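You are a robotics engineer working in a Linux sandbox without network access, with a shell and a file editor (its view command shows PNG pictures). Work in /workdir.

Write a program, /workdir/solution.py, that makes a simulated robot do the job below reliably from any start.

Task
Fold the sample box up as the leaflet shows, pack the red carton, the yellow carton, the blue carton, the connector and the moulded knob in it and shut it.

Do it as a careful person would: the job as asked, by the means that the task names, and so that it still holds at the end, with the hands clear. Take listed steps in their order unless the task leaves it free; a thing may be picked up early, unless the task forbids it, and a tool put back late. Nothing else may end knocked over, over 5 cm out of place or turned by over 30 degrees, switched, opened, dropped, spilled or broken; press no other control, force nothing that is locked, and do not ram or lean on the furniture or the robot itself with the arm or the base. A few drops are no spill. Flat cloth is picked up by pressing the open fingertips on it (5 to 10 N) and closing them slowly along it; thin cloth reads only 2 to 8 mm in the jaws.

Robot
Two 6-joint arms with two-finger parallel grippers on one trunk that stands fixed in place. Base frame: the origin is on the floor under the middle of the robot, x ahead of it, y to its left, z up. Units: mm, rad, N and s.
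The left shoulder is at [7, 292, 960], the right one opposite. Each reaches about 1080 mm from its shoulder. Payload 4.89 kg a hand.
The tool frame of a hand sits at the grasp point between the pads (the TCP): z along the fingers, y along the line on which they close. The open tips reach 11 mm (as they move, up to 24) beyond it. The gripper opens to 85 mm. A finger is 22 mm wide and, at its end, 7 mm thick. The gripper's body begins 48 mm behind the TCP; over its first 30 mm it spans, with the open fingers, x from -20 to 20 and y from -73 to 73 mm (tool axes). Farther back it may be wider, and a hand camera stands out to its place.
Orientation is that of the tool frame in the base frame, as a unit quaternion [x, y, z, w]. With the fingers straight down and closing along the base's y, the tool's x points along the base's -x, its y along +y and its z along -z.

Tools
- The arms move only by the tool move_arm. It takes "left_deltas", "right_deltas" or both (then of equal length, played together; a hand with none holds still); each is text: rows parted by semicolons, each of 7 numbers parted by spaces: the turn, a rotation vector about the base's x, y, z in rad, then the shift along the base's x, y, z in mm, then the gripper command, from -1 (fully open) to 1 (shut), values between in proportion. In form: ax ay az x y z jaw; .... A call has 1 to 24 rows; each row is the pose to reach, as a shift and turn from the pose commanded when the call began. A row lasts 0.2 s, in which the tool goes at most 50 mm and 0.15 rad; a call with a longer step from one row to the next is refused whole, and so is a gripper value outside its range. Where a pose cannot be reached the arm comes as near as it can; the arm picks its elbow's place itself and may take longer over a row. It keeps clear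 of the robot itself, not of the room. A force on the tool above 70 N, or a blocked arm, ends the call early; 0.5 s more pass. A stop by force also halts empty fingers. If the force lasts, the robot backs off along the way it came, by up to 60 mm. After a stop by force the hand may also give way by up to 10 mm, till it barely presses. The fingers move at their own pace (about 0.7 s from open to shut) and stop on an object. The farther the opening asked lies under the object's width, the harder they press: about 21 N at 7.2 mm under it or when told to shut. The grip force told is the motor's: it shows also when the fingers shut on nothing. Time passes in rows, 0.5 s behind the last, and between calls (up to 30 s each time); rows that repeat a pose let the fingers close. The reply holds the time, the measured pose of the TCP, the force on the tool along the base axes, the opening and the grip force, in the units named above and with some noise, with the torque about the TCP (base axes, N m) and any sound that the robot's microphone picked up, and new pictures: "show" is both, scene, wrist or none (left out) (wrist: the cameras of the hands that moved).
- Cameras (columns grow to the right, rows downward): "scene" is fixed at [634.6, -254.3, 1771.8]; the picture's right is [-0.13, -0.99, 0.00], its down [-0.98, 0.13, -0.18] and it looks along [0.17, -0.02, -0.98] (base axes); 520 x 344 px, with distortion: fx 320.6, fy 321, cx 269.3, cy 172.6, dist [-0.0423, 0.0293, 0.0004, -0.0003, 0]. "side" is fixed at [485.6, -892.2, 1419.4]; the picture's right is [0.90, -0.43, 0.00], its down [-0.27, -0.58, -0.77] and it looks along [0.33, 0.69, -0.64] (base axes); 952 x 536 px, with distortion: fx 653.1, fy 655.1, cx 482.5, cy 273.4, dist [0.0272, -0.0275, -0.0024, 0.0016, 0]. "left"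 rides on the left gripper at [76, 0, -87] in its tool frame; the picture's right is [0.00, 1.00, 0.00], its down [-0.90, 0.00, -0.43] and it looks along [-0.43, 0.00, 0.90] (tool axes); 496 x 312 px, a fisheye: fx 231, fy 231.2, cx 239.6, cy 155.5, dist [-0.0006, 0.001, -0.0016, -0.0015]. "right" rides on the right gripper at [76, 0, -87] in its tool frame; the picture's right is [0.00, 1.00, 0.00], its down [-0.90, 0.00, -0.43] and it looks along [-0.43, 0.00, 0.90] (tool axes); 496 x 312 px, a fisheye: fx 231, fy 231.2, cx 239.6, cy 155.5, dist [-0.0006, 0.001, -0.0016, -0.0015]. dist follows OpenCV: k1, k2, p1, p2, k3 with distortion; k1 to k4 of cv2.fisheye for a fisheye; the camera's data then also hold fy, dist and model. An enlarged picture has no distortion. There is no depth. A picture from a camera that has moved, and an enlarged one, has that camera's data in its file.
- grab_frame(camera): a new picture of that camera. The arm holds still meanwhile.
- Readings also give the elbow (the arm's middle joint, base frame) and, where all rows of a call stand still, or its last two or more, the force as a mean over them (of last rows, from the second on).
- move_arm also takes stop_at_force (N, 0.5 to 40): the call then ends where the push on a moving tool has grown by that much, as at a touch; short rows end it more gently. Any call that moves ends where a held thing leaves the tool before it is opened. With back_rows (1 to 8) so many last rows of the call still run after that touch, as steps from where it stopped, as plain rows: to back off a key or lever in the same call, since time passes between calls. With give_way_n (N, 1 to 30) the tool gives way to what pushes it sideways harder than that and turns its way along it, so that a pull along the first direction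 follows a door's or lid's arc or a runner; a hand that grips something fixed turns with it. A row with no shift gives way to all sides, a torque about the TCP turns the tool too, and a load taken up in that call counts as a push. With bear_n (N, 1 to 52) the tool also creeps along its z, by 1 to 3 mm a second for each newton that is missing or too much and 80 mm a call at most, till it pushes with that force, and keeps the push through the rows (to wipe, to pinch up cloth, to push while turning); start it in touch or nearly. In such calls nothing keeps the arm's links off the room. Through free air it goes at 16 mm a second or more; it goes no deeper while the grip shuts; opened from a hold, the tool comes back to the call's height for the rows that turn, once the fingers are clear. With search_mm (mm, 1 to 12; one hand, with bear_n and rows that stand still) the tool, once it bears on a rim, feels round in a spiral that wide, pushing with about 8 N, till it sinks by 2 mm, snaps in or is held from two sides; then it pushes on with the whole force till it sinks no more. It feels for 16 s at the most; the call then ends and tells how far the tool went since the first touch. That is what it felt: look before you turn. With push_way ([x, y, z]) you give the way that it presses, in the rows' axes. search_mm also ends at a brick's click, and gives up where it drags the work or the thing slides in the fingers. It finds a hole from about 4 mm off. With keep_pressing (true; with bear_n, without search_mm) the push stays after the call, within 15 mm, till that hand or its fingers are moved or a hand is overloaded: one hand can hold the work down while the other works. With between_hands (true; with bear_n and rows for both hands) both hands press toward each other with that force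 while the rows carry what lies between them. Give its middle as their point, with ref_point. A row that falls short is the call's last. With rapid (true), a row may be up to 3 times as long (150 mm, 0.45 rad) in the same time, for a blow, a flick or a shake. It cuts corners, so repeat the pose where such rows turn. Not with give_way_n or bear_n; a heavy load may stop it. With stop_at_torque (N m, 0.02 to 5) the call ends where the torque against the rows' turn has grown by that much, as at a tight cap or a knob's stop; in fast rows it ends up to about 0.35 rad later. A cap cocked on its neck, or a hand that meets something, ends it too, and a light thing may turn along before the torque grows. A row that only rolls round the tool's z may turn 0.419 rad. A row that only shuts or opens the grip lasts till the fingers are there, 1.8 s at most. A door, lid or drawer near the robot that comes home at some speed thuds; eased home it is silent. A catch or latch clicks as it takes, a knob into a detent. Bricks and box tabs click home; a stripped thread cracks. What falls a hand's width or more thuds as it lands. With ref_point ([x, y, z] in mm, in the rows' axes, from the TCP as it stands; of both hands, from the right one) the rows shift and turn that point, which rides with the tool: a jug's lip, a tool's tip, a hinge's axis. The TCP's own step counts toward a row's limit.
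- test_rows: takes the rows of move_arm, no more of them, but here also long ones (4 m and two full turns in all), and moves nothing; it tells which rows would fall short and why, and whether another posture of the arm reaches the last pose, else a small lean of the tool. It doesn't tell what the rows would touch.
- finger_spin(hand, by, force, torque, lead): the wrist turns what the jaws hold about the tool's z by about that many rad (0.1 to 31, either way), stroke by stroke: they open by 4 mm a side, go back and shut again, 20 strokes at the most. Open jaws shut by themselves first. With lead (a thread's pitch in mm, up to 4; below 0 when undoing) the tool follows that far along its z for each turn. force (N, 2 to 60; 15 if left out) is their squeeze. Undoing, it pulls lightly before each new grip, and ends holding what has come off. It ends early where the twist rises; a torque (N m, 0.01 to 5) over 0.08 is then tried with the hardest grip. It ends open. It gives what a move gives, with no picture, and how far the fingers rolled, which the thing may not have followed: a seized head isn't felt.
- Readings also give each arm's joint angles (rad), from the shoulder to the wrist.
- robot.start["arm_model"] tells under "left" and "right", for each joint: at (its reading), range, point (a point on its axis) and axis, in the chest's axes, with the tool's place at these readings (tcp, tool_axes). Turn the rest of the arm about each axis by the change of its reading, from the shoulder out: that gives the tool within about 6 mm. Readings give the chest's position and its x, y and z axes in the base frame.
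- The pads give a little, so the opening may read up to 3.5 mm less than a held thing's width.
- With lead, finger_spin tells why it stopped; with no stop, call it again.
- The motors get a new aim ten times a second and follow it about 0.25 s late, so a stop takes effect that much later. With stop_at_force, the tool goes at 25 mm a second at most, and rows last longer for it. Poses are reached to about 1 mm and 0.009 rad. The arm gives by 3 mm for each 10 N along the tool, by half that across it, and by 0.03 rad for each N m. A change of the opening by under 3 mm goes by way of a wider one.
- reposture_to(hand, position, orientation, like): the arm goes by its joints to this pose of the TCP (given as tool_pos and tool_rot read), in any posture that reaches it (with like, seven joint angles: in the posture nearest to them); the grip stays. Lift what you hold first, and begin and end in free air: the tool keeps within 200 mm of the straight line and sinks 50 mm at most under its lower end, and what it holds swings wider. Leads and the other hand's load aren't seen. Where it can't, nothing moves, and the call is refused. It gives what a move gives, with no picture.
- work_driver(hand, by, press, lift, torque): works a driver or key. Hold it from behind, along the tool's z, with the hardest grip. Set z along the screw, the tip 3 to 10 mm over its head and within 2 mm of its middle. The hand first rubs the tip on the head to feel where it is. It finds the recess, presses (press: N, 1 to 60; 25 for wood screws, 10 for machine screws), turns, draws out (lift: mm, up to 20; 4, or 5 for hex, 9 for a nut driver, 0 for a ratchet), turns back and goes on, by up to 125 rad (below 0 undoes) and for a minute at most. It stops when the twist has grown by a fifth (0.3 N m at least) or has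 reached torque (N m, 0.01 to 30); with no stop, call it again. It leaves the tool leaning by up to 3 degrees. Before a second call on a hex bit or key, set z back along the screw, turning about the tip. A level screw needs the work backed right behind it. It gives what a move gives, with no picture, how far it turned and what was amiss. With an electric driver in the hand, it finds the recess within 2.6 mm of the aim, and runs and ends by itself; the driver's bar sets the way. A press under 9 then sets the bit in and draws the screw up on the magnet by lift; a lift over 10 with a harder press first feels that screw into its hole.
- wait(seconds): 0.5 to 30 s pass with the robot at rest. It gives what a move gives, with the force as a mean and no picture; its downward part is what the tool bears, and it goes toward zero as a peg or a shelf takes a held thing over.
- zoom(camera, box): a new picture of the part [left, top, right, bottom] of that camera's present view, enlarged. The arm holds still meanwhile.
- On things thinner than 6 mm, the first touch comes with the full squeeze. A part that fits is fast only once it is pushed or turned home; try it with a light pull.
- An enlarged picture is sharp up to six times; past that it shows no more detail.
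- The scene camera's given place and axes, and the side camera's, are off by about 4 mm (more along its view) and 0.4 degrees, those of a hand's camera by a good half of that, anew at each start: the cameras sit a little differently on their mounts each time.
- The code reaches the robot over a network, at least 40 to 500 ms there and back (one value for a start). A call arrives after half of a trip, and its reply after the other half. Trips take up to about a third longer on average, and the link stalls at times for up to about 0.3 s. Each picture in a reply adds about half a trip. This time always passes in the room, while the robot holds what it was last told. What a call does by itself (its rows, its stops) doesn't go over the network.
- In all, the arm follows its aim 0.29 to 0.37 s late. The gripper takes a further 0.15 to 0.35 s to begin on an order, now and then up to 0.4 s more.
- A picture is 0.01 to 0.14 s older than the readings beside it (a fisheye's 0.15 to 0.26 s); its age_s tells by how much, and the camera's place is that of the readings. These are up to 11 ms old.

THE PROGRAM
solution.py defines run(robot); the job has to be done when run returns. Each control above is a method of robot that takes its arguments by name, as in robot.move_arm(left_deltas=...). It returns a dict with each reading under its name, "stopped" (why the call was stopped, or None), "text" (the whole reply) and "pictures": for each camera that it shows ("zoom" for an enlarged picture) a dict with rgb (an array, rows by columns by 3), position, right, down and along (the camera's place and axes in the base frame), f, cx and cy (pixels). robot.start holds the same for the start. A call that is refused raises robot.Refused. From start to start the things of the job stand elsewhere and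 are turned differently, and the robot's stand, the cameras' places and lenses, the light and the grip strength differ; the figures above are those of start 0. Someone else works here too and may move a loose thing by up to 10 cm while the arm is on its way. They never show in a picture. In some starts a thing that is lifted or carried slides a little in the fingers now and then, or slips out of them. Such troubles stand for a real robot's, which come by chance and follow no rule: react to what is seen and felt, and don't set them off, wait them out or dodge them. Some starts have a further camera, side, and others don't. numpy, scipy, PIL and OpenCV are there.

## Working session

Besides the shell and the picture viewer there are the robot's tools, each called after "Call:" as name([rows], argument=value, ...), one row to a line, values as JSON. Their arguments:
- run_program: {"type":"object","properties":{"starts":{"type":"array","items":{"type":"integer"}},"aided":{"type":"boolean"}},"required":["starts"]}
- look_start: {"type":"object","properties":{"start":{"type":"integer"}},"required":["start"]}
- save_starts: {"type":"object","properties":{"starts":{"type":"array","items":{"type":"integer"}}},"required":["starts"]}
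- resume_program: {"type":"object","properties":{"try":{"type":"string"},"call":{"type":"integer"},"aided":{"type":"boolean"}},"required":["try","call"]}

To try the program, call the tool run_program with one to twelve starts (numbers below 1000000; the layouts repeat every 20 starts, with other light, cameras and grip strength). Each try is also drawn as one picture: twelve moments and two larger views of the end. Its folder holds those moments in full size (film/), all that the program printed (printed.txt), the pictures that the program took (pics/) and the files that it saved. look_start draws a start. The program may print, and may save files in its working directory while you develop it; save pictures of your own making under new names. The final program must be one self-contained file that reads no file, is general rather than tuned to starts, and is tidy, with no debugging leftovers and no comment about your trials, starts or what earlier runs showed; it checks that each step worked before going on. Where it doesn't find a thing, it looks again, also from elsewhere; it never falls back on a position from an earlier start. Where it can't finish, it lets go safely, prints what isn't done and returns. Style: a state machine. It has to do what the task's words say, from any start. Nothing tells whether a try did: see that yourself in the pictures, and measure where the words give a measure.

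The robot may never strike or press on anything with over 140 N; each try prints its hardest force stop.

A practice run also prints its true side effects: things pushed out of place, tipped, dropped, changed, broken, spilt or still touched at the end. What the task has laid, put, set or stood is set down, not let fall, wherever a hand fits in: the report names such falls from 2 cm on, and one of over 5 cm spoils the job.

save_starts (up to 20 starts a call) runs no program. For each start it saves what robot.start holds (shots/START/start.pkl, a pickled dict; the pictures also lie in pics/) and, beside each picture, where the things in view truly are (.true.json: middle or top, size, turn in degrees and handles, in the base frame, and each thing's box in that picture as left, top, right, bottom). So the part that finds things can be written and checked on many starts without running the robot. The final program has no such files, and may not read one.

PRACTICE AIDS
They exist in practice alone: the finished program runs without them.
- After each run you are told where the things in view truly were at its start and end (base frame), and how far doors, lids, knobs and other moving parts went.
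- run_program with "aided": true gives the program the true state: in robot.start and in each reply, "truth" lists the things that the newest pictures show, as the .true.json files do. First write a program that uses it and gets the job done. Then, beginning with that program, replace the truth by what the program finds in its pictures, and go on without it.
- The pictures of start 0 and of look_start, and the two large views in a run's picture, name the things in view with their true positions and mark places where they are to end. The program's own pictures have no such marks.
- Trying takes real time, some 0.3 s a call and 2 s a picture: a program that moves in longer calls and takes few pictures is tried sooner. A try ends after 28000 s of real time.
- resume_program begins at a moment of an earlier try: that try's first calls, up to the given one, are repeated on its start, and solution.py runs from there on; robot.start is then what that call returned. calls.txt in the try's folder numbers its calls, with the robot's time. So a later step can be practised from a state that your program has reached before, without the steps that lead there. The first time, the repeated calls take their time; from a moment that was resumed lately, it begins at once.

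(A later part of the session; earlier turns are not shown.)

```bash
cd /workdir && sed -n 1,380p src/job.py
```

```text
# ---------------------------------------------------------------- the job

USUAL_HEIGHT = 750.0
# How far the middle of the floor lies from the table's front edge while these parts are folded.
FOR_SIDES, FOR_FRONT, FOR_LID, FOR_BACK = 10.0, 92.0, 160.0, 82.0
EARS = [('ear', s, end) for s in (1, -1) for end in (-1, 1)]
# For the front ears and the back ones: how far they are bent, for how many seconds, and what they spring back to.
# A back ear that stands out would jam the back wall.
EAR_BENDS = {-1: (155, 2, 80), 1: (170, 4, 88)}
# Where each thing goes in the box: u, v and the turn of its length.
SLOTS = {'red carton': (49, 20, 0), 'yellow carton': (0, 20, 0), 'blue carton': (-49, 20, 0),
         'connector': (28, -23, 0), 'moulded knob': (-40, -22, 90)}
INSIDE = [(-77, -49), (77, -49), (77, 56), (-77, 56)]


class Job:
    """Each state looks, checks how far its step has got, does the next piece of it and names the next state."""

    def __init__(self, robot):
        self.arms, self.scene = Arms(robot), robot.start['pictures']['scene']
        self.mounts = {camera: np.zeros(6) for camera in MOUNT_SPREAD}
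        ahead = self.scene['along'] * (USUAL_HEIGHT - self.scene['position'][2]) / self.scene['along'][2]
        self.box = Box(self.scene['position'] + ahead, 0)
        self.edge = Frame(self.box.origin - 200 * level(heading(self.box.origin)), heading(self.box.origin) - 90)
        self.ends = (-300, 300)
        (self.near, self.far), self.first_poses = HANDS, dict(self.arms.aim)
        self.things, self.unsure, self.station, self.tries = {}, [], 0.0, Counter()
        self.last_look, self.doubted, self.pinches = None, None, 0

    # ------------------------------------------------------------ getting about

    @property
    def table(self):
        return self.box.origin[2]

    @property
    def outward(self):
        return self.edge.yaw - 90

    @property
    def headroom(self):
        return max(self.table + 110, self.box.corners()[:, 2].max() + 45)

    def side(self, hand):
        """The side of the box, along its u, on which this hand works."""
        return int(np.sign(self.edge.way(1 if hand == 'right' else -1, 0) @ self.box.way(1, 0)))

    def hand_at(self, s):
        return next(hand for hand in HANDS if self.side(hand) == s)

    def lift(self, *hands):
        self.arms.move({h: [self.above(h, self.arms.aim[h])] for h in hands})
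        self.arms.settle(*hands)

    def go(self, goals, look=False):
        """Brings each hand over the work and down to its pose. With look, returns what their cameras see there."""
        self.arms.move({h: [self.above(h, self.arms.aim[h]), self.above(h, pose)] + [pose] * 3
                        for h, pose in goals.items()}, show='wrist' if look else None)
        self.arms.settle(*goals)
        return [self.view(h, self.arms.reading['pictures'][h]) for h in goals] if look else None

    def reaching(self, hand, pose):
        """The pose, leaning toward the shoulder if the arm needs it."""
        return self.arms.within_reach(hand, lambda lean: [pose.but(lean=pose.lean + lean)],
                                      self.arms.homeward(hand, pose.tip))[0]

    def above(self, hand, pose):
        return self.reaching(hand, pose.raised(self.headroom))

    def aside(self, hand):
        """A pose that leaves the work free: the one in which the hand began, drawn in toward its shoulder."""
        pose = self.first_poses[hand]
        spare = max(0, apart(pose.tip, self.arms.base[hand]) - 440)
        return pose.shifted(spare * self.arms.homeward(hand, pose.tip)).but(width=self.arms.aim[hand].width)

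    def lookout(self, hand, target, spin=0):
        way = self.outward + (-70 if hand == 'left' else 70)
        tip = [*(target + 115 * level(way))[:2], max(self.table + 160, self.headroom)]
        pose = self.reaching(hand, Pose(tip, way + spin))
        return pose.shifted(max(0, self.arms.stretch(hand, [pose]) - REACH) * self.arms.homeward(hand, pose.tip))

    def let_go(self):
        """Sets down what a hand holds, opens it and draws both hands back."""
        arms = self.arms
        for hand in HANDS:
            arms.settle(hand)
            pose = arms.aim[hand]
            if pose.asked < pose.width - 2:
                if arms.width(hand) > 2 and arms.bearing(hand) < 5:
                    arms.move({hand: [pose.but(tip=[*pose.tip[:2], self.table + 2])]}, step=4, stop_at_force=6)
                arms.move({hand: [arms.aim[hand].but(width=pose.width + (12 if pose.width > 12 else 44))] * 4})
            if pose.tip[2] < self.table + 60:
                distance = 45 + 0.6 * np.linalg.norm(pose.lean)
                arms.move({hand: [arms.aim[hand].shifted(-distance * pose.R[:, 2])]}, step=20)
        self.lift(*HANDS)

    # ------------------------------------------------------------ looking

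    def view(self, camera, picture=None):
        picture = picture or self.arms.call('grab_frame', camera=camera)['pictures'][camera]
        top = grid(self.edge, np.arange(self.ends[0] + 20, self.ends[1] - 20, 15.0), np.arange(15, 430, 15.0))
        return View(camera, picture, self.mounts[camera], top.reshape(-1, 3))

    def overview(self):
        self.go({h: self.aside(h) for h in HANDS})
        return self.view('scene')

    def look(self):
        """Finds the box and the angles of its creases with both hand cameras."""
        if self.last_look == self.arms.calls:
            return self.box
        for attempt in range(2):
            corners = self.box.corners()
            target = (corners.min(0) + corners.max(0)) / 2
            views = self.go({h: self.lookout(h, target) for h in HANDS}, look=True)
            box, share = read_box(views, self.box, self.unsure)
            if share > 0.36:
                self.place_box(box)
                self.unsure, self.last_look = [], self.arms.calls
                return box
            self.place_box(search_box(self.overview(), self.box, 200, trust=0.12)[1])
        raise Setback('the box is not to be seen')

    def place_box(self, box):
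        """Notes where the box is, and with it the things that lie in it."""
        for name in filter(self.is_inside, SIZES):
            thing = self.things[name]
            self.things[name] = thing.at(Frame(box.point(*self.box.local(thing.origin)),
                                               thing.yaw + box.yaw - self.box.yaw))
        self.box = box

    def approach(self, goals):
        """Goes to poses just off the box and makes sure that it is still there."""
        views, doubted, self.doubted = self.go(goals, look=True), self.doubted, None
        if has_moved(views, self.box) and not (doubted and apart(doubted.origin, self.box.origin) < 3):
            self.doubted = self.box
            raise Setback('the box seems to have moved')

    def expect(self, folds):
        """Notes the angles that a step should leave, to be checked at the next look."""
        self.box, self.unsure = self.box.folded(folds), list(dict.fromkeys(self.unsure + list(folds)))

    def find_things(self, views, names):
        places = grid(self.edge, np.arange(self.ends[0] + 10, self.ends[1] - 10, 4.0), np.arange(8, 480, 4.0))
        for name in names:
            score, thing = max((search_thing(view, name, places) for view in views), key=lambda found: found[0])
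            self.things.pop(name, None)
            if score > 0.12:
                self.things[name] = thing

    def look_at(self, hand, name):
        """Finds a thing with a hand's camera, near where it was or else anywhere on the table."""
        for attempt in range(2):
            if name in self.things:
                place, steps = self.things[name].origin, np.arange(-140, 141, 4.0)
                if self.spot(self.view_over(hand, place), name, grid(Frame(place, 0), steps, steps)):
                    return self.things[name]
            self.find_things([self.overview()], [name])
        raise Setback(f'the {name} is not to be seen')

    def view_over(self, hand, place):
        way = self.arms.homeward(hand, place)
        over = Pose(place + 30 * way, heading(way), width=60).raised(self.headroom + 20)
        return self.go({hand: self.reaching(hand, over)}, look=True)[0]

    def spot(self, view, name, places):
        """Whether the view shows the thing among the places. If so it is noted, on the table or on the box's floor."""
        score, thing = search_thing(view, name, places)
        if score < 0.22:
            self.things.pop(name)
            return False
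        on_card = clearance(self.box.outlines()['floor'], [thing.origin]) < 0
        origin = [*thing.origin[:2], self.table + CARD * on_card]
        self.things[name] = fit_thing(view, thing.at(Frame(origin, thing.yaw)), 5)[1]
        return True

    # ------------------------------------------------------------ states: getting ready

    def find(self):
        """Finds the blank, the table's edges and the things in the scene camera's picture."""
        view = self.overview()
        score, box = search_box(view, self.box, 400)
        if score < 0.6:
            raise Setback('the blank is not to be seen')
        self.box = fit_box([view], box, height=40, reaches=(5, 3, 3))[0]
        self.near, self.far = sorted(HANDS, key=lambda h: apart(self.arms.base[h], self.box.origin))
        self.edge = Frame(self.box.origin, heading(self.box.origin) - 90)
        self.edge = find_edge([view], self.edge, np.arange(-50, 51, 1.5), np.arange(-300, 301, 8.0),
                              np.arange(-330, -40, 3.0))[1]

        self.go({self.near: self.reaching(self.near, Pose(self.box.point(0, 0, 40), self.outward))})
        self.arms.press([self.near], 8, depth=80)
        height = self.arms.pose(self.near).tip[2] - CARD
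        self.lift(self.near)
        self.box, self.edge = (Box(view.onto_table(self.box.origin, height), self.box.yaw),
                               Frame(view.onto_table(self.edge.origin, height), self.edge.yaw))
        self.ends = (find_side(view, self.edge, -1), find_side(view, self.edge, 1))
        return 'calibrate'

    def calibrate(self):
        """Uses the flat blank to find how the cameras sit on their mounts, then finds the edge and the things."""
        middle = self.box.point(0, 40)
        views = [view for spin in (-75, 0, 75)
                 for view in self.go({h: self.lookout(h, middle, spin * self.side(h)) for h in HANDS}, look=True)]
        scene, mounts = self.overview(), dict(self.mounts)
        box, share = fit_box(views + [scene], fit_box(views, self.box)[0], mounts=mounts, reaches=(8, 5, 3, 3))
        if share < 0.6:
            return 'find'
        self.box, self.mounts = box, mounts
        strength, self.edge = find_edge(views, self.edge, np.arange(-3, 3.1, 0.25), np.arange(-260, 261, 5.0),
                                        np.arange(-25, 25, 1.0))
        if strength < 0.2:
            return 'find'
        self.find_things([scene] + views[2:4], SIZES)
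        self.last_look = self.arms.calls
        return 'make_room'

    def plan_drag(self, along):
        """The best way for the blank to this place along the edge: its cost, its frames and the things in its way."""
        goal, outline = Frame(self.edge.point(along, FOR_SIDES), self.edge.yaw), Box((0, 0, 0), 0).corners()
        later = [Frame(goal.point(0, v), goal.yaw) for v in (40, FOR_FRONT - FOR_SIDES + 5)]
        stretch = apart(self.arms.base[self.far], later[-1].origin)
        # The wrists, leaning out over the sides, need room toward the trunk and within the table's right end.
        cramped = max(0, 310 - min(goal.point(313 * s, -47)[0] for s in (1, -1))) + max(0, along + 353 - self.ends[1])
        plans = []
        for lead in (1.0, 0.4, 2.5):
            frames = route(self.box, goal, wrap(goal.yaw - self.box.yaw), lead)
            gaps = {name: clearance(outline, np.concatenate([f.local(thing.footprint()) for f in frames + later]))
                    for name, thing in self.things.items()}
            depth = [self.edge.local(f.origin + outline @ f.R.T)[:, 1].max() for f in frames]
            cost = (sum(np.interp(gap, [6, 7, 25], [120, 25, 0]) for gap in gaps.values())
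                    + 0.02 * max(0, stretch - 865) ** 2 + 0.1 * apart(goal.origin, self.box.origin)
                    + 5 * max(0, max(depth) - max(420, depth[0])) + 15 * cramped)
            plans.append((cost, frames, frames + later, [name for name, gap in gaps.items() if gap < 7]))
        return min(plans, key=lambda plan: plan[0])

    def make_room(self):
        """Chooses the place at the table's edge, moves things out of the blank's way and drags it there."""
        self.look()
        alongs = np.arange(self.ends[0] + 150, self.ends[1] - 150, 10.0)
        _, frames, swept, blocking = min(map(self.plan_drag, alongs), key=lambda plan: plan[0])
        if blocking:
            self.put_aside(blocking[0], np.concatenate([self.box.at(frame).corners() for frame in swept]))
            return 'make_room'
        self.station = self.edge.local(frames[-1].origin)[0]
        self.drag(frames)
        return 'sides'

    def drag(self, frames):
        """Slides the flat blank along the frames with two fingertips pressed on it, as far as they stay on the table.
        Each presses on its back ear or, where it does not reach that, further forward."""
        arms, start, paths = self.arms, self.box, {}
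        # The fingertips go further than the blank is to go, as they slip on the card.
        first = start.point(0, 84)
        ahead = [Frame(first + 1.1 * (f.point(0, 84) - first), start.yaw + 1.2 * wrap(f.yaw - start.yaw))
                 for f in frames]
        for hand in HANDS:
            s = self.side(hand)
            for u, v in ((106, 0), (106, -40), (106, -70), (106, -170), (50, -214)):
                path = lambda lean: [Pose(f.point(u * s, v, CARD + 8), heading(f.way(s, 0)), lean) for f in ahead]
                paths[hand] = arms.within_reach(hand, path, arms.homeward(hand, start.origin), 36)
                if arms.stretch(hand, paths[hand]) <= REACH:
                    break
        count = next((k for k in range(2, len(frames))
                      if min(self.edge.local(path[k].tip)[1] for path in paths.values()) < 10), len(frames))
        self.approach({h: path[0].shifted(UP * 45) for h, path in paths.items()})
        arms.move({h: path[:1] for h, path in paths.items()})
        arms.press(HANDS, 20)
        self.box = start.at(frames[count - 1])
        arms.move({h: path[1:count] for h, path in paths.items()}, step=10, bear_n=20, push_way=[0, 0, -1])
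        self.lift(*HANDS)

    def carry(self, goal, height=0):
        """Takes the box by a raised wall to the goal, sliding it or this high over the table."""
        arms, hand, box = self.arms, self.near, self.box
        if self.pinches > 4:
            return self.press_wall()
        if box.locked:
            grip = Pose(box.point(0, -60.7, 14 if height else 25), box.yaw, width=9, asked=0)
            over = grip.but(width=26)
        else:
            hand = max((self.near, self.far), key=lambda h: box.folds['side', self.side(h)] > 60)
            grip = Pose(box.point(86.5 * self.side(hand), 0, 10), box.yaw - 90, width=3, asked=0)
            over = Pose(box.point(92 * self.side(hand), 0, 10), box.yaw - 90, width=32)
        spin = wrap(goal.yaw - box.yaw)
        ways = [(flip, route(box, goal, turned)) for flip in (0, 180)
                for turned in ([spin] if abs(spin) < 150 else [spin, spin - 360 * np.sign(spin)])]
        poses = lambda flip, frames: [grip.but(facing=grip.facing + flip).carried(box, frame) for frame in frames]
        flip, frames = min(ways, key=lambda way: np.abs(np.unwrap([arms.roll(hand, p) for p in poses(*way)],
                                                                  period=360)).max())
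        path, over = poses(flip, frames), over.but(facing=over.facing + flip)
        self.approach({hand: over.raised(self.table + 62), OTHER[hand]: self.aside(OTHER[hand])})
        self.pinches += box.locked
        arms.move({hand: [over] + path[:1] * 4})
        if abs(arms.width(hand) - grip.width) > 0.3 * grip.width + 1:
            raise Setback('the wall is not in the jaws')
        self.place_box(box.at(goal))
        # Lifted, the box is held tilted so that its lid stays clear of the table.
        arms.move({hand: [p.but(lean=frame.way(0, -4 if height else 0)).shifted(UP * height)
                          for p, frame in zip(path, frames)]}, carrying=True)
        arms.move({hand: [path[-1].shifted(UP * height / 7), path[-1]] + [path[-1].but(width=over.width)] * 4}, step=10)
        self.lift(hand)

    def press_wall(self):
        """Presses the top of the locked front wall down, as each grip on that wall eases it up a little."""
        box, hand = self.box, self.near
        thumb = self.reaching(hand, Pose(box.point(0, -61, 52), heading(box.way(0, 1))))
        self.approach({hand: thumb.shifted(UP * 40), self.far: self.aside(self.far)})
        self.arms.move({hand: [thumb] * 2})
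        self.arms.settle(hand)
        # The arm gives outward under load; aiming inward keeps the box from tipping.
        self.arms.move({hand: [thumb.shifted(box.way(0, 7, -28))]}, step=2, stop_at_force=30)
        self.pinches = 0
        self.arms.move({hand: [thumb]})
        self.lift(hand)

    def in_place(self, distance, slack, turned=0):
        """Whether the box lies at this distance from the edge; if it does not, it is brought there."""
        goal = Frame(self.edge.point(self.station, distance), self.edge.yaw + turned)
        across, along, _ = np.abs(goal.local(self.box.origin))
        spin = wrap(goal.yaw - self.box.yaw)
        if across < 35 and along + 2 * abs(spin) < slack:
            return True
        if max(self.box.folds['side', s] for s in (1, -1)) > 60:
            self.carry(goal)
        else:
            self.drag(route(self.box, goal, spin))
        return False

    # ------------------------------------------------------------ states: folding

    def holder(self, hand, v):
        """A shut hand that leans to its own side and holds the box down."""
        s = self.side(hand)
        return self.reaching(hand, Pose(self.box.point(25 * s, v, 9), self.outward, self.box.way(25 * s, 0)))

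    def hold_down(self, hand, pose):
        self.arms.move({hand: [pose] * 2})
        self.arms.press([hand], 38, keep=True)

    def plan_sweep(self, hand, panel, alongs, **path):
        """A way round with a flap that keeps the wrist off its shoulder and the fingers off the table's edge."""
        rim = grid(self.edge, np.arange(*self.ends, 4.0), [0, 8, 16]).reshape(-1, 3)
        for along in alongs:
            for degrees in range(0, 21, 2):
                hover, arc, off = sweep_path(self.box, panel, along, aside=self.edge.way(0, degrees), **path)
                if min(apart(pose.wrist, self.arms.base[hand]) for pose in arc) > CLOSEST:
                    break
            if min(pose.gap(rim) for pose in arc) > 8:
                break
        return hover, arc, off

    def sweep(self, hand, hold, panel, leaves, seconds, **path):
        """One hand holds the box down; the other lifts an overhanging flap, bends it over and keeps it there."""
        hover, arc, off = self.plan_sweep(hand, panel, **path)
        self.approach({OTHER[hand]: hold.shifted(UP * 45), hand: hover})
        self.hold_down(OTHER[hand], hold)
        self.expect({panel: leaves})
        self.arms.move({hand: arc})
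        self.arms.call('wait', seconds=seconds)
        self.arms.move({hand: off + [off[-1].raised(self.table + 70)]})
        self.lift(*HANDS)

    def sides(self):
        box = self.look()
        flat = [h for h in (self.near, self.far) if box.folds['side', self.side(h)] < 62]
        if not flat:
            return 'ears'
        if self.in_place(FOR_SIDES, 11):
            hand = flat[0]
            self.sweep(hand, self.holder(OTHER[hand], 32), ('side', self.side(hand)), leaves=77, seconds=5,
                       alongs=(-47, -51, -55), top=147, facing=self.outward)
        return 'sides'

    def ears(self):
        box, arms = self.look(), self.arms
        straight = [ear for ear in EARS if box.folds[ear] < 55]
        if not straight:
            return 'front_wall'
```

```bash
cd /workdir && sed -n 380,744p src/job.py
```

```text
            return 'front_wall'
        s = straight[0][1]
        hand = self.hand_at(s)
        ears, hold = [ear for ear in straight if ear[1] == s], self.holder(OTHER[hand], 26)
        paths = [arms.within_reach(hand, lambda lean: ear_path(box, s, end, EAR_BENDS[end][0], lean),
                                   arms.homeward(hand, box.origin)) for _, _, end in ears]
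        over = lambda pose: pose.raised(self.table + 70)
        self.approach({OTHER[hand]: hold.shifted(UP * 45), hand: over(paths[0][0])})
        self.hold_down(OTHER[hand], hold)
        for ear, path in zip(ears, paths):
            _, seconds, leaves = EAR_BENDS[ear[2]]
            self.expect({ear: leaves})
            arms.move({hand: [over(path[0])] + path[:-3]})
            arms.call('wait', seconds=seconds)
            arms.move({hand: path[-3:] + [over(path[-1])]})
        self.lift(*HANDS)
        return 'ears'

    def front_wall(self):
        """Raises the front wall, rolls the inner wall over the ears and presses its tabs into their slots."""
        box, arms = self.look(), self.arms
        if box.locked:
            return 'turn_round'
        if not self.in_place(FOR_FRONT, 15):
            return 'front_wall'

        # The holder keeps a side wall upright, so that its ear stops the front wall.
        def side_pinch(hand, u, z, width, asked=None):
            s = self.side(hand)
            return Pose(box.point(u * s, 12, z), self.outward, box.way(2.5 * s, 0), width, asked)

        holder = self.far if arms.stretch(self.far, [side_pinch(self.far, 92, 7, 3)]) < REACH + 8 else self.near
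        hand, s = OTHER[holder], -self.side(holder)
        hover, rise, roll = front_path(box, s)
        regrip = regrip_path(box, s) if box.folds['inner'] > 20 else None
        self.approach({holder: side_pinch(holder, 92, 60, 32), hand: regrip[0].shifted(UP * 40) if regrip else hover})
        arms.move({holder: [side_pinch(holder, 92, 7, 32)] + [side_pinch(holder, 86.5, 6, 3, 0)] * 4})
        arms.press([holder], 30, keep=True)
        clicks = arms.clicks
        if regrip:
            arms.move({hand: regrip}, step=12)
        else:
            self.expect({'front': 40})
            arms.move({hand: rise})
            arms.move({hand: roll}, step=8)
        self.expect({'front': 60, 'top': 35, 'inner': 75})
        arms.move({hand: [front_pinch(box, s, 90, 8)] * 3})
        for stage in (((100, 6), (112, 3), (125, 1)), ((135, 0), (145, 0), (155, 0)), ((165, 0), (180, 0))):
            arms.move({hand: [front_pinch(box, s, *x) for x in stage]}, step=4, stop_at_force=25)
        shut = front_pinch(box, s, 180).but(asked=0)
        arms.move({hand: [shut] * 4})
        # Where the tabs drag on the floor, a lower grip has more leverage.
        for lower in (3, 6):
            if arms.width(hand) > 9.9:
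                loose = shut.but(width=arms.width(hand) + 4)
                arms.move({hand: [loose] * 2 + [loose.shifted(-UP * lower)] + [shut.shifted(-UP * lower)] * 4})

        # The holder changes over and presses on the wall's top like a thumb.
        eased = arms.aim[holder].shifted(UP * 11)
        arms.move({holder: [eased] * 3 + [eased.but(width=25)] * 3})
        self.lift(holder)
        self.go({holder: Pose(box.point(-48 * s, -59, 56), self.outward, box.way(-30 * s, 0))})
        for force in (46, 52, 52):
            arms.move({hand: [arms.aim[hand].but(width=9, asked=8)] * 2})
            for _ in range(2):
                arms.press([holder], force, keep=True)
            if arms.clicks > clicks:
                self.box, self.unsure = box.folded(LOCKED), []
                break
            arms.move({holder: [arms.aim[holder].shifted(UP * 20)] * 2})
            arms.move({hand: [arms.aim[hand].but(width=15)] * 2 + [arms.aim[hand].but(width=9, asked=0)] * 4})
        arms.move({hand: [arms.aim[hand].but(width=40)] * 3})
        self.lift(hand)
        self.lift(holder)
        if not self.box.locked:
            raise Setback('the tabs have not clicked home')
        return 'front_wall'

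    def turn_round(self):
        """Turns the tray so that the lid overhangs the table's edge."""
        box = self.look()
        goal = Frame(self.edge.point(self.station, FOR_LID), self.edge.yaw + 180)
        if abs(wrap(goal.yaw - box.yaw)) < 30:
            return 'lid_flaps'
        self.carry(goal, 28)
        return 'turn_round'

    def lid_flaps(self):
        box = self.look()
        flat = [h for h in (self.far, self.near) if box.folds['wing', self.side(h)] < 70]
        if not flat and box.folds['tuck'] > 25:
            return 'back_wall'
        if self.in_place(FOR_LID, 11, turned=180):
            hand = flat[0] if flat else self.near
            s, hold = self.side(hand), self.holder(OTHER[hand], self.edge.local(box.origin)[1] - 20)
            if flat:
                self.sweep(hand, hold, ('wing', s), leaves=91, seconds=4, alongs=(193, 197, 201, 205), top=170,
                           facing=self.outward)
            else:
                self.sweep(hand, hold, 'tuck', leaves=46, seconds=2, alongs=[25 * s], top=115,
                           facing=heading(box.way(s, 0)))
        return 'lid_flaps'

    def back_wall(self):
        box, arms = self.look(), self.arms
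        if box.folds['back'] > 31:
            return 'pack'
        # The wrist leans far out over its side; turning the box keeps it away from the table's right end.
        excess = self.station + (320 if self.far == 'right' else -320) - (self.ends[1] - 150)
        if self.in_place(FOR_BACK, 12, turned=180 - np.clip(excess / 5, 0, 30)):
            hand, s = self.far, self.side(self.far)
            hold = Pose(box.point(-20 * s, -5, 10), heading(box.way(-0.5 * s, -1)), box.way(-20 * s, -10))
            path = back_path(box, s, max(92, self.edge.local(box.point(62 * s, 95))[1] + 95 + 24))
            outside = path[0].shifted(box.way(55 * s, 15, -4))
            self.approach({self.near: hold.shifted(UP * 45), hand: outside.raised(self.table + 60)})
            self.hold_down(self.near, hold)
            self.expect({'back': 44, 'lid': box.folds['lid']})
            arms.move({hand: [outside, path[0].shifted(-UP * 4)] + path}, step=25)
            arms.call('wait', seconds=3)
            arms.move({hand: [path[-1].shifted(box.way(40 * s, 40)), path[-1].shifted(box.way(90 * s, 50, 40))]})
            self.lift(*HANDS)
        return 'back_wall'

    # ------------------------------------------------------------ states: packing

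    def obstacles(self, but):
        return np.concatenate([placed_rim(self.box, slice(None), RIM_PLACES)]
                              + [thing.rim() for name, thing in self.things.items() if name != but])

    def grasp(self, hand, thing):
        """The grip from above with the most room and the least lean: its cost and its pose, with the jaws open."""
        arms, obstacles, grips = self.arms, self.obstacles(thing.name), []
        for yaw in thing.yaw + np.arange(0, 360, 30 if thing.round else 90):
            across = not thing.round and abs(wrap(yaw - thing.yaw, 180)) > 45
            home, along = arms.homeward(hand, thing.origin), level(yaw)
            way = unit(along * np.sign(home @ along + 1e-6) + 0.4 * home)
            for spare in (20, 10):
                width = thing.size[0 if across else 1] + spare
                # A leaning finger's lower corner needs room over the table.
                at = lambda lean: [Pose(thing.point(0, 0, 4 + 0.2 * np.linalg.norm(lean)) + 0.1 * lean,
                                        yaw, lean, width)]
                pose, = arms.within_reach(hand, at, way, 40)
                gap = min(pose.shifted(UP * z).gap(obstacles) for z in range(0, 150, 12))
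                grips.append((np.linalg.norm(pose.lean) + 25 * across + (20 - spare) / 2 + 12 * max(0, 5 - gap)
                              + 0.03 * abs(arms.roll(hand, pose)) + 3 * max(0, abs(arms.roll(hand, pose)) - 130)
                              + 10 * max(0, arms.stretch(hand, [pose]) - REACH), pose))
        return min(grips, key=lambda grip: grip[0])

    def pick(self, hand, name):
        """Grips a thing and lifts it. Returns the pose in which the hand gripped it."""
        arms, thing = self.arms, self.look_at(hand, name)
        over = self.grasp(hand, thing)[1].shifted(UP * 60)
        view, = self.go({hand: over}, look=True)
        score, thing = fit_thing(view, thing, 8)
        pose = self.grasp(hand, thing)[1]
        if score < 0.22:
            raise Setback(f'the {name} has moved')
        self.things[name] = thing
        width = thing.size[0 if abs(wrap(pose.facing - thing.yaw, 180)) > 45 else 1]
        grip = pose.but(width=width, asked=0)
        arms.move({hand: [pose.shifted(UP * 60)] + [pose.shifted(UP * (thing.size[2] + 4))] * 2}, step=25)
        arms.settle(hand)
        if arms.move({hand: [pose]}, step=5, stop_at_force=8):
            raise Setback(f'a finger has met something at the {name}')
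        arms.move({hand: [grip] * 5})
        if abs(arms.width(hand) - width + 1.5) > 5:
            raise Setback(f'the {name} is not in the jaws')
        return grip

    def put(self, hand, name, grip, stations, goal):
        """Carries the gripped thing through the stations, each a place and a height, and sets it down at the goal."""
        arms, thing = self.arms, self.things[name]
        ends = [grip.carried(thing, Frame(goal.origin, goal.yaw + flip)) for flip in (0, 180)]
        end = min(ends, key=lambda p: abs(arms.roll(hand, p)) + max(0, arms.stretch(hand, [p]) - REACH))
        path = [self.reaching(hand, grip.but(tip=[*place[:2], grip.tip[2] + z])) for place, z in stations]
        arms.move({hand: path + [end.shifted(UP * (stations[-1][1] - goal.origin[2] + thing.origin[2]))] * 2},
                  carrying=True)
        self.things[name] = thing.at(goal)
        arms.move({hand: [end.shifted(UP * 24)] * 2}, step=20, carrying=True)
        arms.settle(hand)
        arms.move({hand: [end.shifted(-UP * 4)]}, step=4, carrying=True, stop_at_force=4)
        arms.move({hand: [arms.aim[hand].but(width=grip.width + 8)] * 4})
        self.lift(hand)

    def put_aside(self, name, keep_clear):
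        """Moves a thing to a free place that the nearer hand reaches well."""
        thing = self.things[name]
        hand = min(HANDS, key=lambda h: self.grasp(h, thing)[0] + 3 * (h == self.far))
        self.go({OTHER[hand]: self.aside(OTHER[hand])})
        grip = self.pick(hand, name)
        thing, others = self.things[name], [t for n, t in self.things.items() if n != name]
        places = grid(self.edge, np.arange(self.ends[0] + 45, self.ends[1] - 45, 10.0), np.arange(45, 380, 10.0))

        def cost(place):
            room = min([clearance(keep_clear, [place]) + 10] + [apart(place, t.origin) - 15 for t in others])
            return (apart(place, thing.origin) + 20 * max(0, 60 - room)
                    + sum(5 * max(0, apart(place, self.arms.base[h]) - 895) for h in (hand, self.near)))

        goal = Frame(min(places.reshape(-1, 3), key=cost), thing.yaw)
        self.put(hand, name, grip, [(thing.origin, 28)], goal)

    def is_inside(self, name):
        return name in self.things and clearance(INSIDE, [self.box.local(self.things[name].origin)]) < -5

    def is_packed(self, name):
        """Whether the thing lies in its place in the box, or at least in the box when it will not go there."""
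        if not self.is_inside(name):
            return False
        thing = self.things[name]
        return self.tries[name] > 2 or self.margin(thing) > 0 and apart(thing.origin, self.slot(name).origin) < 12

    def margin(self, thing):
        """How well a thing in the box keeps out of the way of the lid's flaps."""
        return min(-clearance(INSIDE, [corner]) for corner in self.box.local(thing.footprint()))

    def slot(self, name, shift=0.0):
        u, v, yaw = SLOTS[name]
        return Frame(self.box.point(u * self.side(self.far) + shift, v, CARD), self.box.yaw + yaw)

    def free_slot(self, name):
        """The thing's place in the box, shifted as far as its neighbours there need."""
        neighbours = [thing.rim() for other, thing in self.things.items() if other != name and self.is_inside(other)]

        def cost(shift):
            thing = self.things[name].at(self.slot(name, shift))
            room = min([self.margin(thing) + 2] + [clearance(thing.footprint(), rim) for rim in neighbours])
            return abs(shift) + 5 * max(0, 6 - room)

        return self.slot(name, min(range(-8, 9), key=cost))

    def check_contents(self):
        """Looks into the box for the things that should be there."""
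        inside = list(filter(self.is_inside, SIZES))
        if inside:
            view = self.view_over(self.near, self.box.origin)
            for name in inside:
                self.spot(view, name, grid(self.box, np.arange(-88, 89, 4.0), np.arange(-64, 65, 4.0), CARD))

    def pack(self):
        box, hand = self.look(), self.near
        self.go({self.far: self.aside(self.far)})
        self.check_contents()
        loose = [name for name in SIZES if not self.is_packed(name)]
        if not loose:
            return 'shut'
        name = loose[0]
        if name not in self.things:
            self.look_at(hand, name)
            return 'pack'
        if self.grasp(hand, self.things[name])[0] > 24 and apart(self.things[name].origin, self.arms.base[hand]) > 900:
            self.put_aside(name, box.corners())
            return 'pack'
        self.tries[name] += self.is_inside(name) + (name not in self.tries)
        grip = self.pick(hand, name)
        thing, slot = self.things[name], self.free_slot(name)
        goal = Frame(slot.origin, slot.yaw + (thing.yaw - grip.facing) * thing.round)
        # The thing travels low and round the raised lid.
        here = box.local(thing.origin)
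        wide = np.sign(here[0]) * max(abs(here[0]), 195)
        stations = [(thing.origin, 28)] + [(box.point(wide, v), 28) for v in (here[1], 0) if here[1] > 30]
        gate = box.point(np.clip(here[0], -140, 140), np.clip(here[1], -115, 0))
        stations = [(thing.origin, 30)] if self.is_inside(name) else stations + [(gate, 40), (gate, 52)]
        self.put(hand, name, grip, stations, goal)
        return 'pack'

    # ------------------------------------------------------------ states: shutting

    def shutting_place(self):
        """Where both arms have room to work across the box, and their wrists stay within the table's right end."""
        left = 1 if self.near == 'left' else -1
        along, distance, _ = self.edge.local([757, 171 * left, 0])
        place = self.edge.point(min(along, self.ends[1] - 335), max(distance, 95))
        return Frame(place, heading(self.arms.homeward(self.near, place)) - 90 + 20 * left)

    def shut(self):
        """One hand brings the lid over and bends its tuck in; the other keeps the box from sliding."""
        box, arms, hand, helper = self.look(), self.arms, self.near, self.far
        if box.shut:
            return 'press_front'
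        s = self.side(hand)
        if box.lid_slope > 140:
            self.approach({hand: straddle(box, s, (-10, 85), (-58, 86)), helper: self.aside(helper)})
            self.press_lid(hand, box)
            return 'shut'
        goal = self.shutting_place()
        if apart(goal.origin, box.origin) > 30 or abs(wrap(goal.yaw - box.yaw)) > 8:
            self.carry(goal)
            return 'shut'
        push = [lid_push(box, s, way) for way in np.linspace(box.lid_slope, max(box.lid_slope, 120), 8)]
        behind = push[0].shifted(box.way(0, 18, -6))
        self.approach({helper: wall_pinch(box, -s, 60, 30), hand: behind.raised(self.headroom)})
        self.pinches += 1
        arms.move({helper: [wall_pinch(box, -s, 31, 30)] + [wall_pinch(box, -s, 31, 9, 0)] * 4})
        if not 4 < arms.width(helper) < 14:
            raise Setback('the front wall is not in the jaws')
        self.expect({'back': 50, 'lid': 35, 'tuck': 50})
        cradle = [lid_cradle(box, s, *stage) for stage in ((42, 38, 36, 20, 4), (43, 50, 36, 16, 4))]
        arms.move({hand: [behind] + push + cradle}, step=25)

        # The helper changes to behind the back wall, out of the way of the wings.
        backstop = lambda u, v, z: Pose(box.point(-u * s, v, z), heading(box.way(0, 1)), box.way(0, 32), 70)
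        opened = lambda z, u, v: wall_pinch(box, -s, z, 20).shifted(box.way(-u * s, v))
        arms.move({helper: [opened(31, 0, 0)] * 3 + [opened(45, 12, 0), opened(80, 90, -10)]})
        arms.settle(helper)
        stages = ((48, 50, 38, 17, 4), (53, 50, 40, 18, 3), (58, 50, 42, 19, 2), (63, 50, 44, 20, 1), (68, 50, 45, 20))
        arms.move({hand: [lid_cradle(box, s, *stage) for stage in stages],
                   helper: [backstop(200, 0, 90), backstop(200, 110, 60)]})
        arms.move({helper: [backstop(20, 100, 31)] + [backstop(20, 78, 31)] * 2})

        # Bending the tuck pushes the box back against the helper.
        arms.settle(*HANDS)
        held = box.at(Frame(box.point(0, box.local(arms.aim[helper].tip)[1] - 75), box.yaw))
        for stage in ((68, 70, 42, 21), (68, 95, 37, 21), (68, 110, 34, 21), (68, 122, 32, 21),
                      (74, 119, 32, 21), (79, 115, 34, 18), (83, 110, 40, 11)):
            arms.move({hand: [lid_cradle(held, s, *stage)] * 2}, step=5)
        self.press_lid(hand, held)
        arms.move({helper: [backstop(20, 100, 35), backstop(200, 110, 130)]})
        arms.call('wait', seconds=4)
        return 'shut'

    def press_lid(self, hand, box):
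        """Presses the lid home, its tuck being in, and takes the hand away."""
        arms, s = self.arms, self.side(hand)
        self.expect({'back': 88, 'lid': 92, 'tuck': 86})
        arms.move({hand: [straddle(box, s, (-10, 51), (-58, 52)), straddle(box, s, (-15, 41), (-66, 49))]},
                  step=4, stop_at_force=12)
        arms.call('wait', seconds=3)
        off = arms.aim[hand].shifted(UP * 25)
        arms.move({hand: [off, off.shifted(box.way(160 * s, 0, 100))]})

    def press_front(self):
        self.look()
        self.press_wall()
        self.expect({'back': 88, 'lid': 92})
        if not self.look().shut:
            return 'shut'
        self.go({h: self.aside(h) for h in HANDS})
        return 'done'


STEPS = {'find': 'finding the blank', 'calibrate': 'measuring the blank', 'make_room': 'bringing the blank to the edge',
         'sides': 'raising the sides', 'ears': 'turning the ears in', 'front_wall': 'locking the front wall',
         'turn_round': 'turning the tray round', 'lid_flaps': 'raising the flaps of the lid',
         'back_wall': 'raising the back wall', 'pack': 'packing the things', 'shut': 'shutting the lid',
         'press_front': 'pressing the front wall down'}
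VISITS = {'pack': 20, 'lid_flaps': 11, 'sides': 10}


def run(robot):
    """Goes from state to state. After a setback the hands let go, and the state begins anew with a look."""
    job, state, visits = Job(robot), 'find', Counter()
    while state != 'done' and visits[state] < VISITS.get(state, 7):
        visits[state] += 1
        try:
            state = getattr(job, state)()
        except (Setback, robot.Refused) as trouble:
            print(f'Trouble in {STEPS[state]}: {trouble}')
            try:
                job.let_go()
            except (Setback, robot.Refused) as more:
                print(f'Trouble in letting go: {more}')
    if state == 'done':
        print('The box is folded, packed and shut.')
    else:
        print('Not done:', ', '.join(list(STEPS.values())[list(STEPS).index(state):]) + '.')
```

```bash
cd /workdir && cat src/motion.py src/paths.py
```

```text
"""Folds the sample box, packs it and shuts it.

The box is followed as a model of panels and creases that is fitted to the hand cameras' pictures. Flaps are lifted
from below where they overhang the table's edge, and are bent past their place because the card springs back.
Lengths are in mm and angles in degrees.
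"""
import re
from collections import Counter

import cv2
import numpy as np
from scipy import ndimage
from scipy.spatial.transform import Rotation

UP = np.array([0.0, 0.0, 1.0])
HANDS = ('left', 'right')
OTHER = {'left': 'right', 'right': 'left'}


class Setback(Exception):
    """A step did not work."""


# ---------------------------------------------------------------- geometry

def unit(v):
    v = np.asarray(v, float)
    return v / np.linalg.norm(v)


def turn(axis, degrees):
    return Rotation.from_rotvec(unit(axis) * np.radians(degrees)).as_matrix()


def wrap(degrees, period=360):
    return (degrees + period / 2) % period - period / 2


def heading(v):
    return np.degrees(np.arctan2(v[1], v[0]))


def planar(degrees):
    return np.array([np.cos(np.radians(degrees)), np.sin(np.radians(degrees))])


def level(degrees):
    return np.array([*planar(degrees), 0.0])


def apart(a, b):
    return np.hypot(a[0] - b[0], a[1] - b[1])


def clearance(polygon, points):
    """The least distance of the points from the polygon's convex hull, seen from above; negative inside."""
    hull = cv2.convexHull(np.float32(polygon)[:, :2].copy())
    return min((-cv2.pointPolygonTest(hull, (float(p[0]), float(p[1])), True) for p in points), default=np.inf)


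class Frame:
    """A frame on the table top: u and v lie in it, z is the height over it."""

    def __init__(self, origin, yaw):
        self.origin, self.yaw = np.array(origin, float), wrap(yaw)
        self.R = np.stack([level(yaw), level(yaw + 90), UP], 1)

    def point(self, u, v, z=0.0):
        return self.origin + self.way(u, v, z)

    def way(self, u, v, z=0.0):
        return self.R @ np.array([u, v, z], float)

    def local(self, p):
        return (np.asarray(p, float) - self.origin) @ self.R


# ---------------------------------------------------------------- moving

# The wrist's greatest distance from the shoulder, and its least from the shoulder's axis.
REACH, CLOSEST = 910.0, 295.0


def tip_length(width):
    """How far the fingertips reach beyond the TCP at this opening."""
    return float(np.interp(width, [0, 10, 20, 40, 60, 75, 85], [24, 24, 23.7, 22, 18.5, 14.5, 11]))


class Pose:
    """A hand's pose: the middle between its fingertips, the way its camera faces while it is upright,
    the lean of its body (a level vector), its opening and the opening asked of it."""

    def __init__(self, tip, facing, lean=(0, 0, 0), width=0.0, asked=None):
        self.tip, self.facing, self.lean = np.array(tip, float), facing, np.array(lean, float)
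        self.width, self.asked = width, width if asked is None else asked

    @classmethod
    def from_axes(cls, tip, R, width):
        body = -R[:, 2]
        lean = level(heading(body)) * np.degrees(np.arccos(np.clip(body[2], -1, 1)))
        tilt = Rotation.from_rotvec(np.radians(np.cross(UP, lean))).as_matrix()
        return cls(tip, heading(tilt.T @ R[:, 0]), lean, width)

    @property
    def R(self):
        tilt = Rotation.from_rotvec(np.radians(np.cross(UP, self.lean))).as_matrix()
        return tilt @ np.stack([level(self.facing), level(self.facing - 90), -UP], 1)

    @property
    def tcp(self):
        return self.tip - self.R[:, 2] * tip_length(self.width)

    @property
    def wrist(self):
        return self.tcp - 242 * self.R[:, 2]

    def but(self, **changes):
        values = dict(tip=self.tip, facing=self.facing, lean=self.lean, width=self.width)
        if 'width' not in changes:
            values['asked'] = self.asked
        return Pose(**(values | changes))

    def shifted(self, by):
        return self.but(tip=self.tip + by)

    def raised(self, height):
        return self.but(tip=[*self.tip[:2], max(self.tip[2], height)])

    def carried(self, start, end):
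        """This pose as it rides along with a frame that goes from start to end."""
        return self.but(tip=end.point(*start.local(self.tip)), facing=self.facing + end.yaw - start.yaw,
                        lean=end.R @ start.R.T @ self.lean)

    def fingers(self, step=1.0):
        """Points on the edges of both fingers, from the middle of their tips."""
        back = np.arange(0, 60, step)
        thick = np.interp(back, [0, 6.9, 7, 30, 52, 60], [7, 7, 13, 15, 33, 39])
        wide = np.where(back < 7, 11, 14)
        return np.concatenate([np.stack([x * wide, side * (self.width / 2 + y * thick), -back], 1)
                               for x in (-1, 0, 1) for side in (-1, 1) for y in (0, 1)]) @ self.R.T

    def gap(self, points):
        """The least distance from the points to the fingers, knuckles, body and camera."""
        half, local = self.width / 2, (points - self.tip) @ self.R
        local[:, 1] = np.abs(local[:, 1])
        blocks = np.array([[(-11, half, -7), (11, half + 7, 0)], [(-14, half, -32), (14, half + 14, -7)],
                           [(-14, 0, -46), (14, half + 22, -32)], [(-20, 0, -110), (20, 73, -58)],
                           [(-14, 0, -58), (14, half + 33, -46)], [(-55, 0, -200), (100, 38, -105)]])
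        outside = np.maximum(blocks[:, 0] - local[:, None], local[:, None] - blocks[:, 1])
        return np.linalg.norm(np.maximum(outside, 0), axis=2).min()


class Arms:
    """Moves the two hands through lists of poses and keeps the newest readings."""

    def __init__(self, robot):
        self.robot, self.reading, self.calls, self.clicks = robot, dict(robot.start), 0, 0
        chest, axes = np.array(robot.start['chest position']), np.array(robot.start['chest axes'])
        self.base = {h: chest + np.array(robot.start['arm_model'][h]['point'][0]) @ axes for h in HANDS}
        self.aim = {h: self.pose(h, min(self.width(h), 85.0)) for h in HANDS}

    def call(self, name, **arguments):
        reply = getattr(self.robot, name)(**arguments)
        self.reading.update(reply)
        self.calls += 1
        self.clicks += reply['text'].count('click')
        return reply

    def width(self, hand):
        return self.reading[hand + '_gripper_width']

    def bearing(self, hand):
        """How hard the hand presses down."""
        return self.reading[hand + '_wrist_force'][2]

    def pose(self, hand, width=None):
        R = Rotation.from_quat(self.reading[hand + '_tool_rot']).as_matrix()
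        width = self.aim[hand].width if width is None else width
        return Pose.from_axes(self.reading[hand + '_tool_pos'] + R[:, 2] * tip_length(width), R, width)

    def settle(self, *hands):
        """Takes the measured pose as the commanded one; right when the hand bears no load."""
        for hand in hands:
            self.aim[hand] = self.pose(hand).but(asked=self.aim[hand].asked)

    def homeward(self, hand, point):
        return level(heading(self.base[hand] - point))

    def roll(self, hand, pose):
        """The wrist's roll: zero when the camera faces the arm's own base."""
        return wrap(pose.facing - heading(self.base[hand] - pose.tip))

    def stretch(self, hand, poses):
        """The greatest distance of the wrist from the shoulder, with what a lean takes from the arm's length."""
        return max(np.linalg.norm(p.wrist - self.base[hand]) + 70 * (1 + p.R[2, 2]) for p in poses)

    def within_reach(self, hand, path, way, most=30):
        """The poses path(lean) for the least lean along this way with which the arm reaches them all."""
        for degrees in range(0, most + 1, 2):
            poses = path(way * degrees)
            if self.stretch(hand, poses) <= REACH:
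                break
        return poses

    def spin(self, hand, a, b):
        """The turn from one pose's facing to the other's that keeps the wrist's roll in range."""
        swing = wrap(heading(self.base[hand] - b.tip) - heading(self.base[hand] - a.tip))
        return self.roll(hand, b) - self.roll(hand, a) + swing

    def rows_needed(self, hand, a, b, step):
        angle = np.radians(np.hypot(self.spin(hand, a, b), np.linalg.norm(b.lean - a.lean)) * 1.1)
        distance = np.linalg.norm(b.tcp - a.tcp)
        return max(1, int(np.ceil(max(distance / step, (distance + 24 * angle) / 47, angle / 0.145))))

    def rows_between(self, hand, a, b, count):
        mix = lambda p, q, k: p + (q - p) * k / count
        return [Pose(mix(a.tip, b.tip, k), mix(a.facing, a.facing + self.spin(hand, a, b), k), mix(a.lean, b.lean, k),
                     mix(a.width, b.width, k), b.asked if k == count else mix(a.asked, b.asked, k))
                for k in range(1, count + 1)]

    def rows_through(self, paths, step):
        """The poses of all rows. Hands with equally many poses reach each of them together."""
        legs = {h: list(zip([self.aim[h]] + poses, poses)) for h, poses in paths.items()}
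        counts = {h: [self.rows_needed(h, a, b, step) for a, b in legs[h]] for h in paths}
        if len({len(poses) for poses in paths.values()}) == 1:
            counts = dict.fromkeys(paths, np.max(list(counts.values()), 0))
        return {h: [row for (a, b), count in zip(legs[h], counts[h]) for row in self.rows_between(h, a, b, count)]
                for h in paths}

    def row(self, hand, pose):
        start = self.aim[hand]
        jaw = np.clip(1 - 2 * pose.asked / 85, -1, 1)
        values = [*Rotation.from_matrix(pose.R @ start.R.T).as_rotvec(), *(pose.tcp - start.tcp), jaw]
        return ' '.join('%.5f' % x for x in values)

    def move(self, paths, step=44.0, carrying=False, retreating=False, show=None, **options):
        """Runs each hand through its poses. Returns whether a touch (stop_at_force) ended the motion early.
        A blocked arm goes back the way it came."""
        starts, rows = dict(self.aim), self.rows_through(paths, step)
        count = max(len(r) for r in rows.values())
        for first in range(0, count, 24):
            batch = {h: [r[min(k, len(r) - 1)] for k in range(first, min(count, first + 24))]
                     for h, r in rows.items()}
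            deltas = {h + '_deltas': '; '.join(self.row(h, p) for p in r) for h, r in batch.items()}
            pictures = {'show': show} if show and first + 24 >= count else {}
            reply = self.call('move_arm', **deltas, **options, **pictures)
            stopped, short = reply['stopped'], 'out of reach' in reply['text']
            if not stopped and not short:
                self.aim.update({h: r[-1] for h, r in batch.items()})
                continue
            found = re.search(r'stopped in row (\d+)', reply['text'])
            done = first + (int(found[1]) if found else 24)
            rest = {h: r[min(done, len(r) - 1):] for h, r in rows.items()}
            self.aim.update({h: r[0] for h, r in rest.items()})
            self.settle(*paths)
            if stopped and 'left the tool' in stopped and not carrying:
                return self.move(rest, step, carrying, retreating, show, **options)
            if stopped and 'blocked' in stopped and not retreating:
                self.move({h: [p.but(width=self.aim[h].width, asked=self.aim[h].asked)
                               for p in r[:max(0, done - 3)][::-1] + [starts[h]]] for h, r in rows.items()},
                          retreating=True)
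                raise Setback(stopped)
            if stopped and 'left the tool' not in stopped and 'stop_at_force' in options:
                return True
            raise Setback(stopped or 'a pose is out of reach')
        return False

    def press(self, hands, force, keep=False, depth=16):
        """Presses straight down where the hands stand, on something that is at most this far below."""
        lowest = {h: self.pose(h).tip[2] - depth for h in hands}
        for _ in range(5):
            self.move({h: [self.aim[h]] * 6 for h in hands}, bear_n=force, push_way=[0, 0, -1],
                      **({'keep_pressing': True} if keep else {}))
            if any(self.pose(h).tip[2] < lowest[h] for h in hands):
                break
            if all(self.bearing(h) > 0.6 * force for h in hands):
                return
        raise Setback('nothing bears the hand where it presses')

# ---------------------------------------------------------------- paths on the box
# s is +1 or -1: the side of the box, along its u, from which a hand works.

def touching(pose, box, panel, place, gap=0.0, along_with=None):
    """The pose, shifted so that its fingers touch the panel from outside at this place of the flat blank;
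    along_with is a further panel that lies in the same plane."""
    R, t = box.placements()[panel]
    outline = np.array(PANELS[panel][3] + PANELS[along_with or panel][3])
    fingers = pose.fingers() @ R
    flat = fingers[:, :2] + place
    over = ((flat >= outline.min(0) - 1) & (flat <= outline.max(0) + 1)).all(1)
    return pose.but(tip=R @ [*place, -CARD / 2 - fingers[over, 2].max() - gap] + t)


def sweep_path(box, panel, along, top, facing, aside):
    """A leaning finger's way in under an overhanging flap, round with it up to the angle top, and off it again."""
    parent, crease, run, outline = PANELS[panel]
    out, length = box.placements()[parent][0] @ [*run, 0], np.max((np.array(outline) - crease) @ run)
    finger = Pose(box.origin, facing, out * 40 + aside)

    def at(angle):
        radius = length - np.interp(angle, [0, 45, 130], [4, 11, 12])
        place = np.add(crease, np.multiply(run, radius)) + along * np.abs(run[::-1])
        return touching(finger, box.folded({panel: angle}), panel, place)

    arc = [at(a) for a in np.linspace(0, top, int(top / 10) + 1)]
    outside = arc[0].shifted(out * 18 - UP * 4)
    return outside.shifted(UP * 50), [outside, arc[0].shifted(-UP * 4)] + arc, arc[::-3][1:4]


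def ear_path(box, s, end, top, lean):
    """An upright finger's way round with an ear up to the angle top, and back off it."""
    ear, finger = ('ear', s, end), Pose(box.origin, heading(box.way(s, 0)), lean)

    def at(angle, gap=0.0):
        pose = touching(finger, box.folded({('side', s): 86, ear: angle}), ear, (103 * s, 90.7 * end), gap)
        return pose.but(tip=[*pose.tip[:2], box.origin[2] + 18])

    return [at(0, 14)] + [at(a) for a in np.linspace(0, top, 12)] + [at(top - a) for a in (30, 55, 80)]


def front_path(box, s):
    """A finger's way in under the front wall, up with it, and over with the inner wall."""
    out, facing = box.way(0, -1), heading(box.way(s, 0))
    at = lambda folds, lean, v: touching(Pose(box.origin, facing, out * lean), box.folded(folds), 'inner', (30 * s, v))
    rise = [at({'front': a, 'top': 0, 'inner': 0}, 45 - a / 6, np.interp(a, [0, 45], [-142, -140]))
            for a in np.linspace(0, 90, 11)]
    roll = [at({'front': 90, 'top': a, 'inner': 0}, np.interp(a, [0, 70], [30, 0]), -140) for a in range(10, 91, 10)]
    outside = rise[0].shifted(out * 30 - UP * 4)
    return outside.shifted(UP * 50), [outside, rise[0].shifted(-UP * 4)] + rise, roll


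def front_pinch(box, s, angle, slack=0.0):
    """Upright jaws with one pad behind the front wall and one tip on the inner wall, turned over by this angle."""
    out, z = np.array([-6.7, 42.5]) + 28 * planar(90 + angle) - CARD / 2 * planar(180 + angle)
    width = CARD / 2 + slack - out
    return Pose(box.point(30 * s, -64 - out - width / 2, z), heading(box.way(s, 0)), width=width)


def regrip_path(box, s):
    """Open jaws' way round a front wall that has been rolled over before, and up with it."""
    return [straddle(box, s, rear, front, along=30 * s)
            for rear, front in (((-116, 24), (-64, 72)), ((-67, 26), (-15, 72)), ((-67, 30), (-16, 52)))]


def back_path(box, s, first):
    """A finger's way under the overhanging back wall, first at this v, and up with it."""
    out = box.way(*planar(90 - 55 * s))
    return [touching(Pose(box.origin, heading(out), out * np.interp(a, [40, 90], [62, 50])), box.folded({'back': a}),
                     'back', (62 * s, np.interp(a, [15, 45], [first, 95])), along_with='lid')
            for a in np.linspace(box.folds['back'], 91, 14)]


def lid_ridge(back, lid):
    """Where the tuck's crease is, as (v, z)."""
    return np.array([64, CARD / 2]) + 41 * planar(back) + 118 * planar(back + lid)


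def straddle(box, s, rear, front, aside=0.0, along=0.0):
    """Jaws whose tips are at these two places (v, z) over the box."""
    span = np.subtract(front, rear)
    tilt = wrap(180 - heading(span), 180)
    R = turn(box.way(1, 0), -tilt) @ turn(box.way(0, 1), s * aside) @ Pose(box.origin, heading(box.way(s, 0))).R
    middle = rear + span / 2 + 11 * np.sin(np.radians(aside)) * planar(90 - tilt)
    return Pose.from_axes(box.point(along, *middle), R, np.linalg.norm(span))


def lid_push(box, s, way):
    """Open jaws round the tuck, the rear pad pushing the lid from behind till it slopes this way."""
    back = min(90, box.folds['back'] + 0.92 * (way - box.lid_slope))
    below, lean = np.interp(way, [57, 99, 120], [14, 18, 30]), np.interp(way, [71, 85, 109, 120], [15, 18, 34, 42])
    off = CARD / 2 + below * np.tan(np.radians(max(0, 90 - way - lean)))
    rear = lid_ridge(back, way - back) - below * planar(way) + off * planar(way - 90)
    return straddle(box, s, rear, rear + np.interp(way, [95, 110], [60, 68]) * planar(180 - lean), 8)


def lid_cradle(box, s, lid, tuck, on_lid, on_tuck, aside=0.0):
    """Jaws with one tip on the lid and one on the tuck, at these distances from the crease between them."""
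    ridge, way = lid_ridge(90, lid), 90 + lid
    return straddle(box, s, ridge - on_lid * planar(way) + CARD / 2 * planar(way - 90),
                    ridge + on_tuck * planar(way + tuck) + CARD / 2 * planar(way + tuck - 90), aside)


def wall_pinch(box, s, z, width, asked=None):
    """Jaws round the front wall that lean out over a side, clear of the lid's way."""
    return Pose(box.point(49 * s, -60, z), heading(box.way(s, 0)), box.way(45 * s, 0), width, asked)


def route(start, goal, spin, lead=1.0):
    """Frames from start to goal; with lead under 1 the turn comes early, over 1 late."""
    a, b = start.point(0, 40), goal.point(0, 40)
    steps = max(2, int(max(apart(a, b) / 20, abs(spin) / 8)) + 1)
    yaws = [(k / steps, start.yaw + spin * (k / steps) ** lead) for k in range(steps + 1)]
    return [Frame(a + (b - a) * k - 40 * level(yaw + 90), yaw) for k, yaw in yaws]
```

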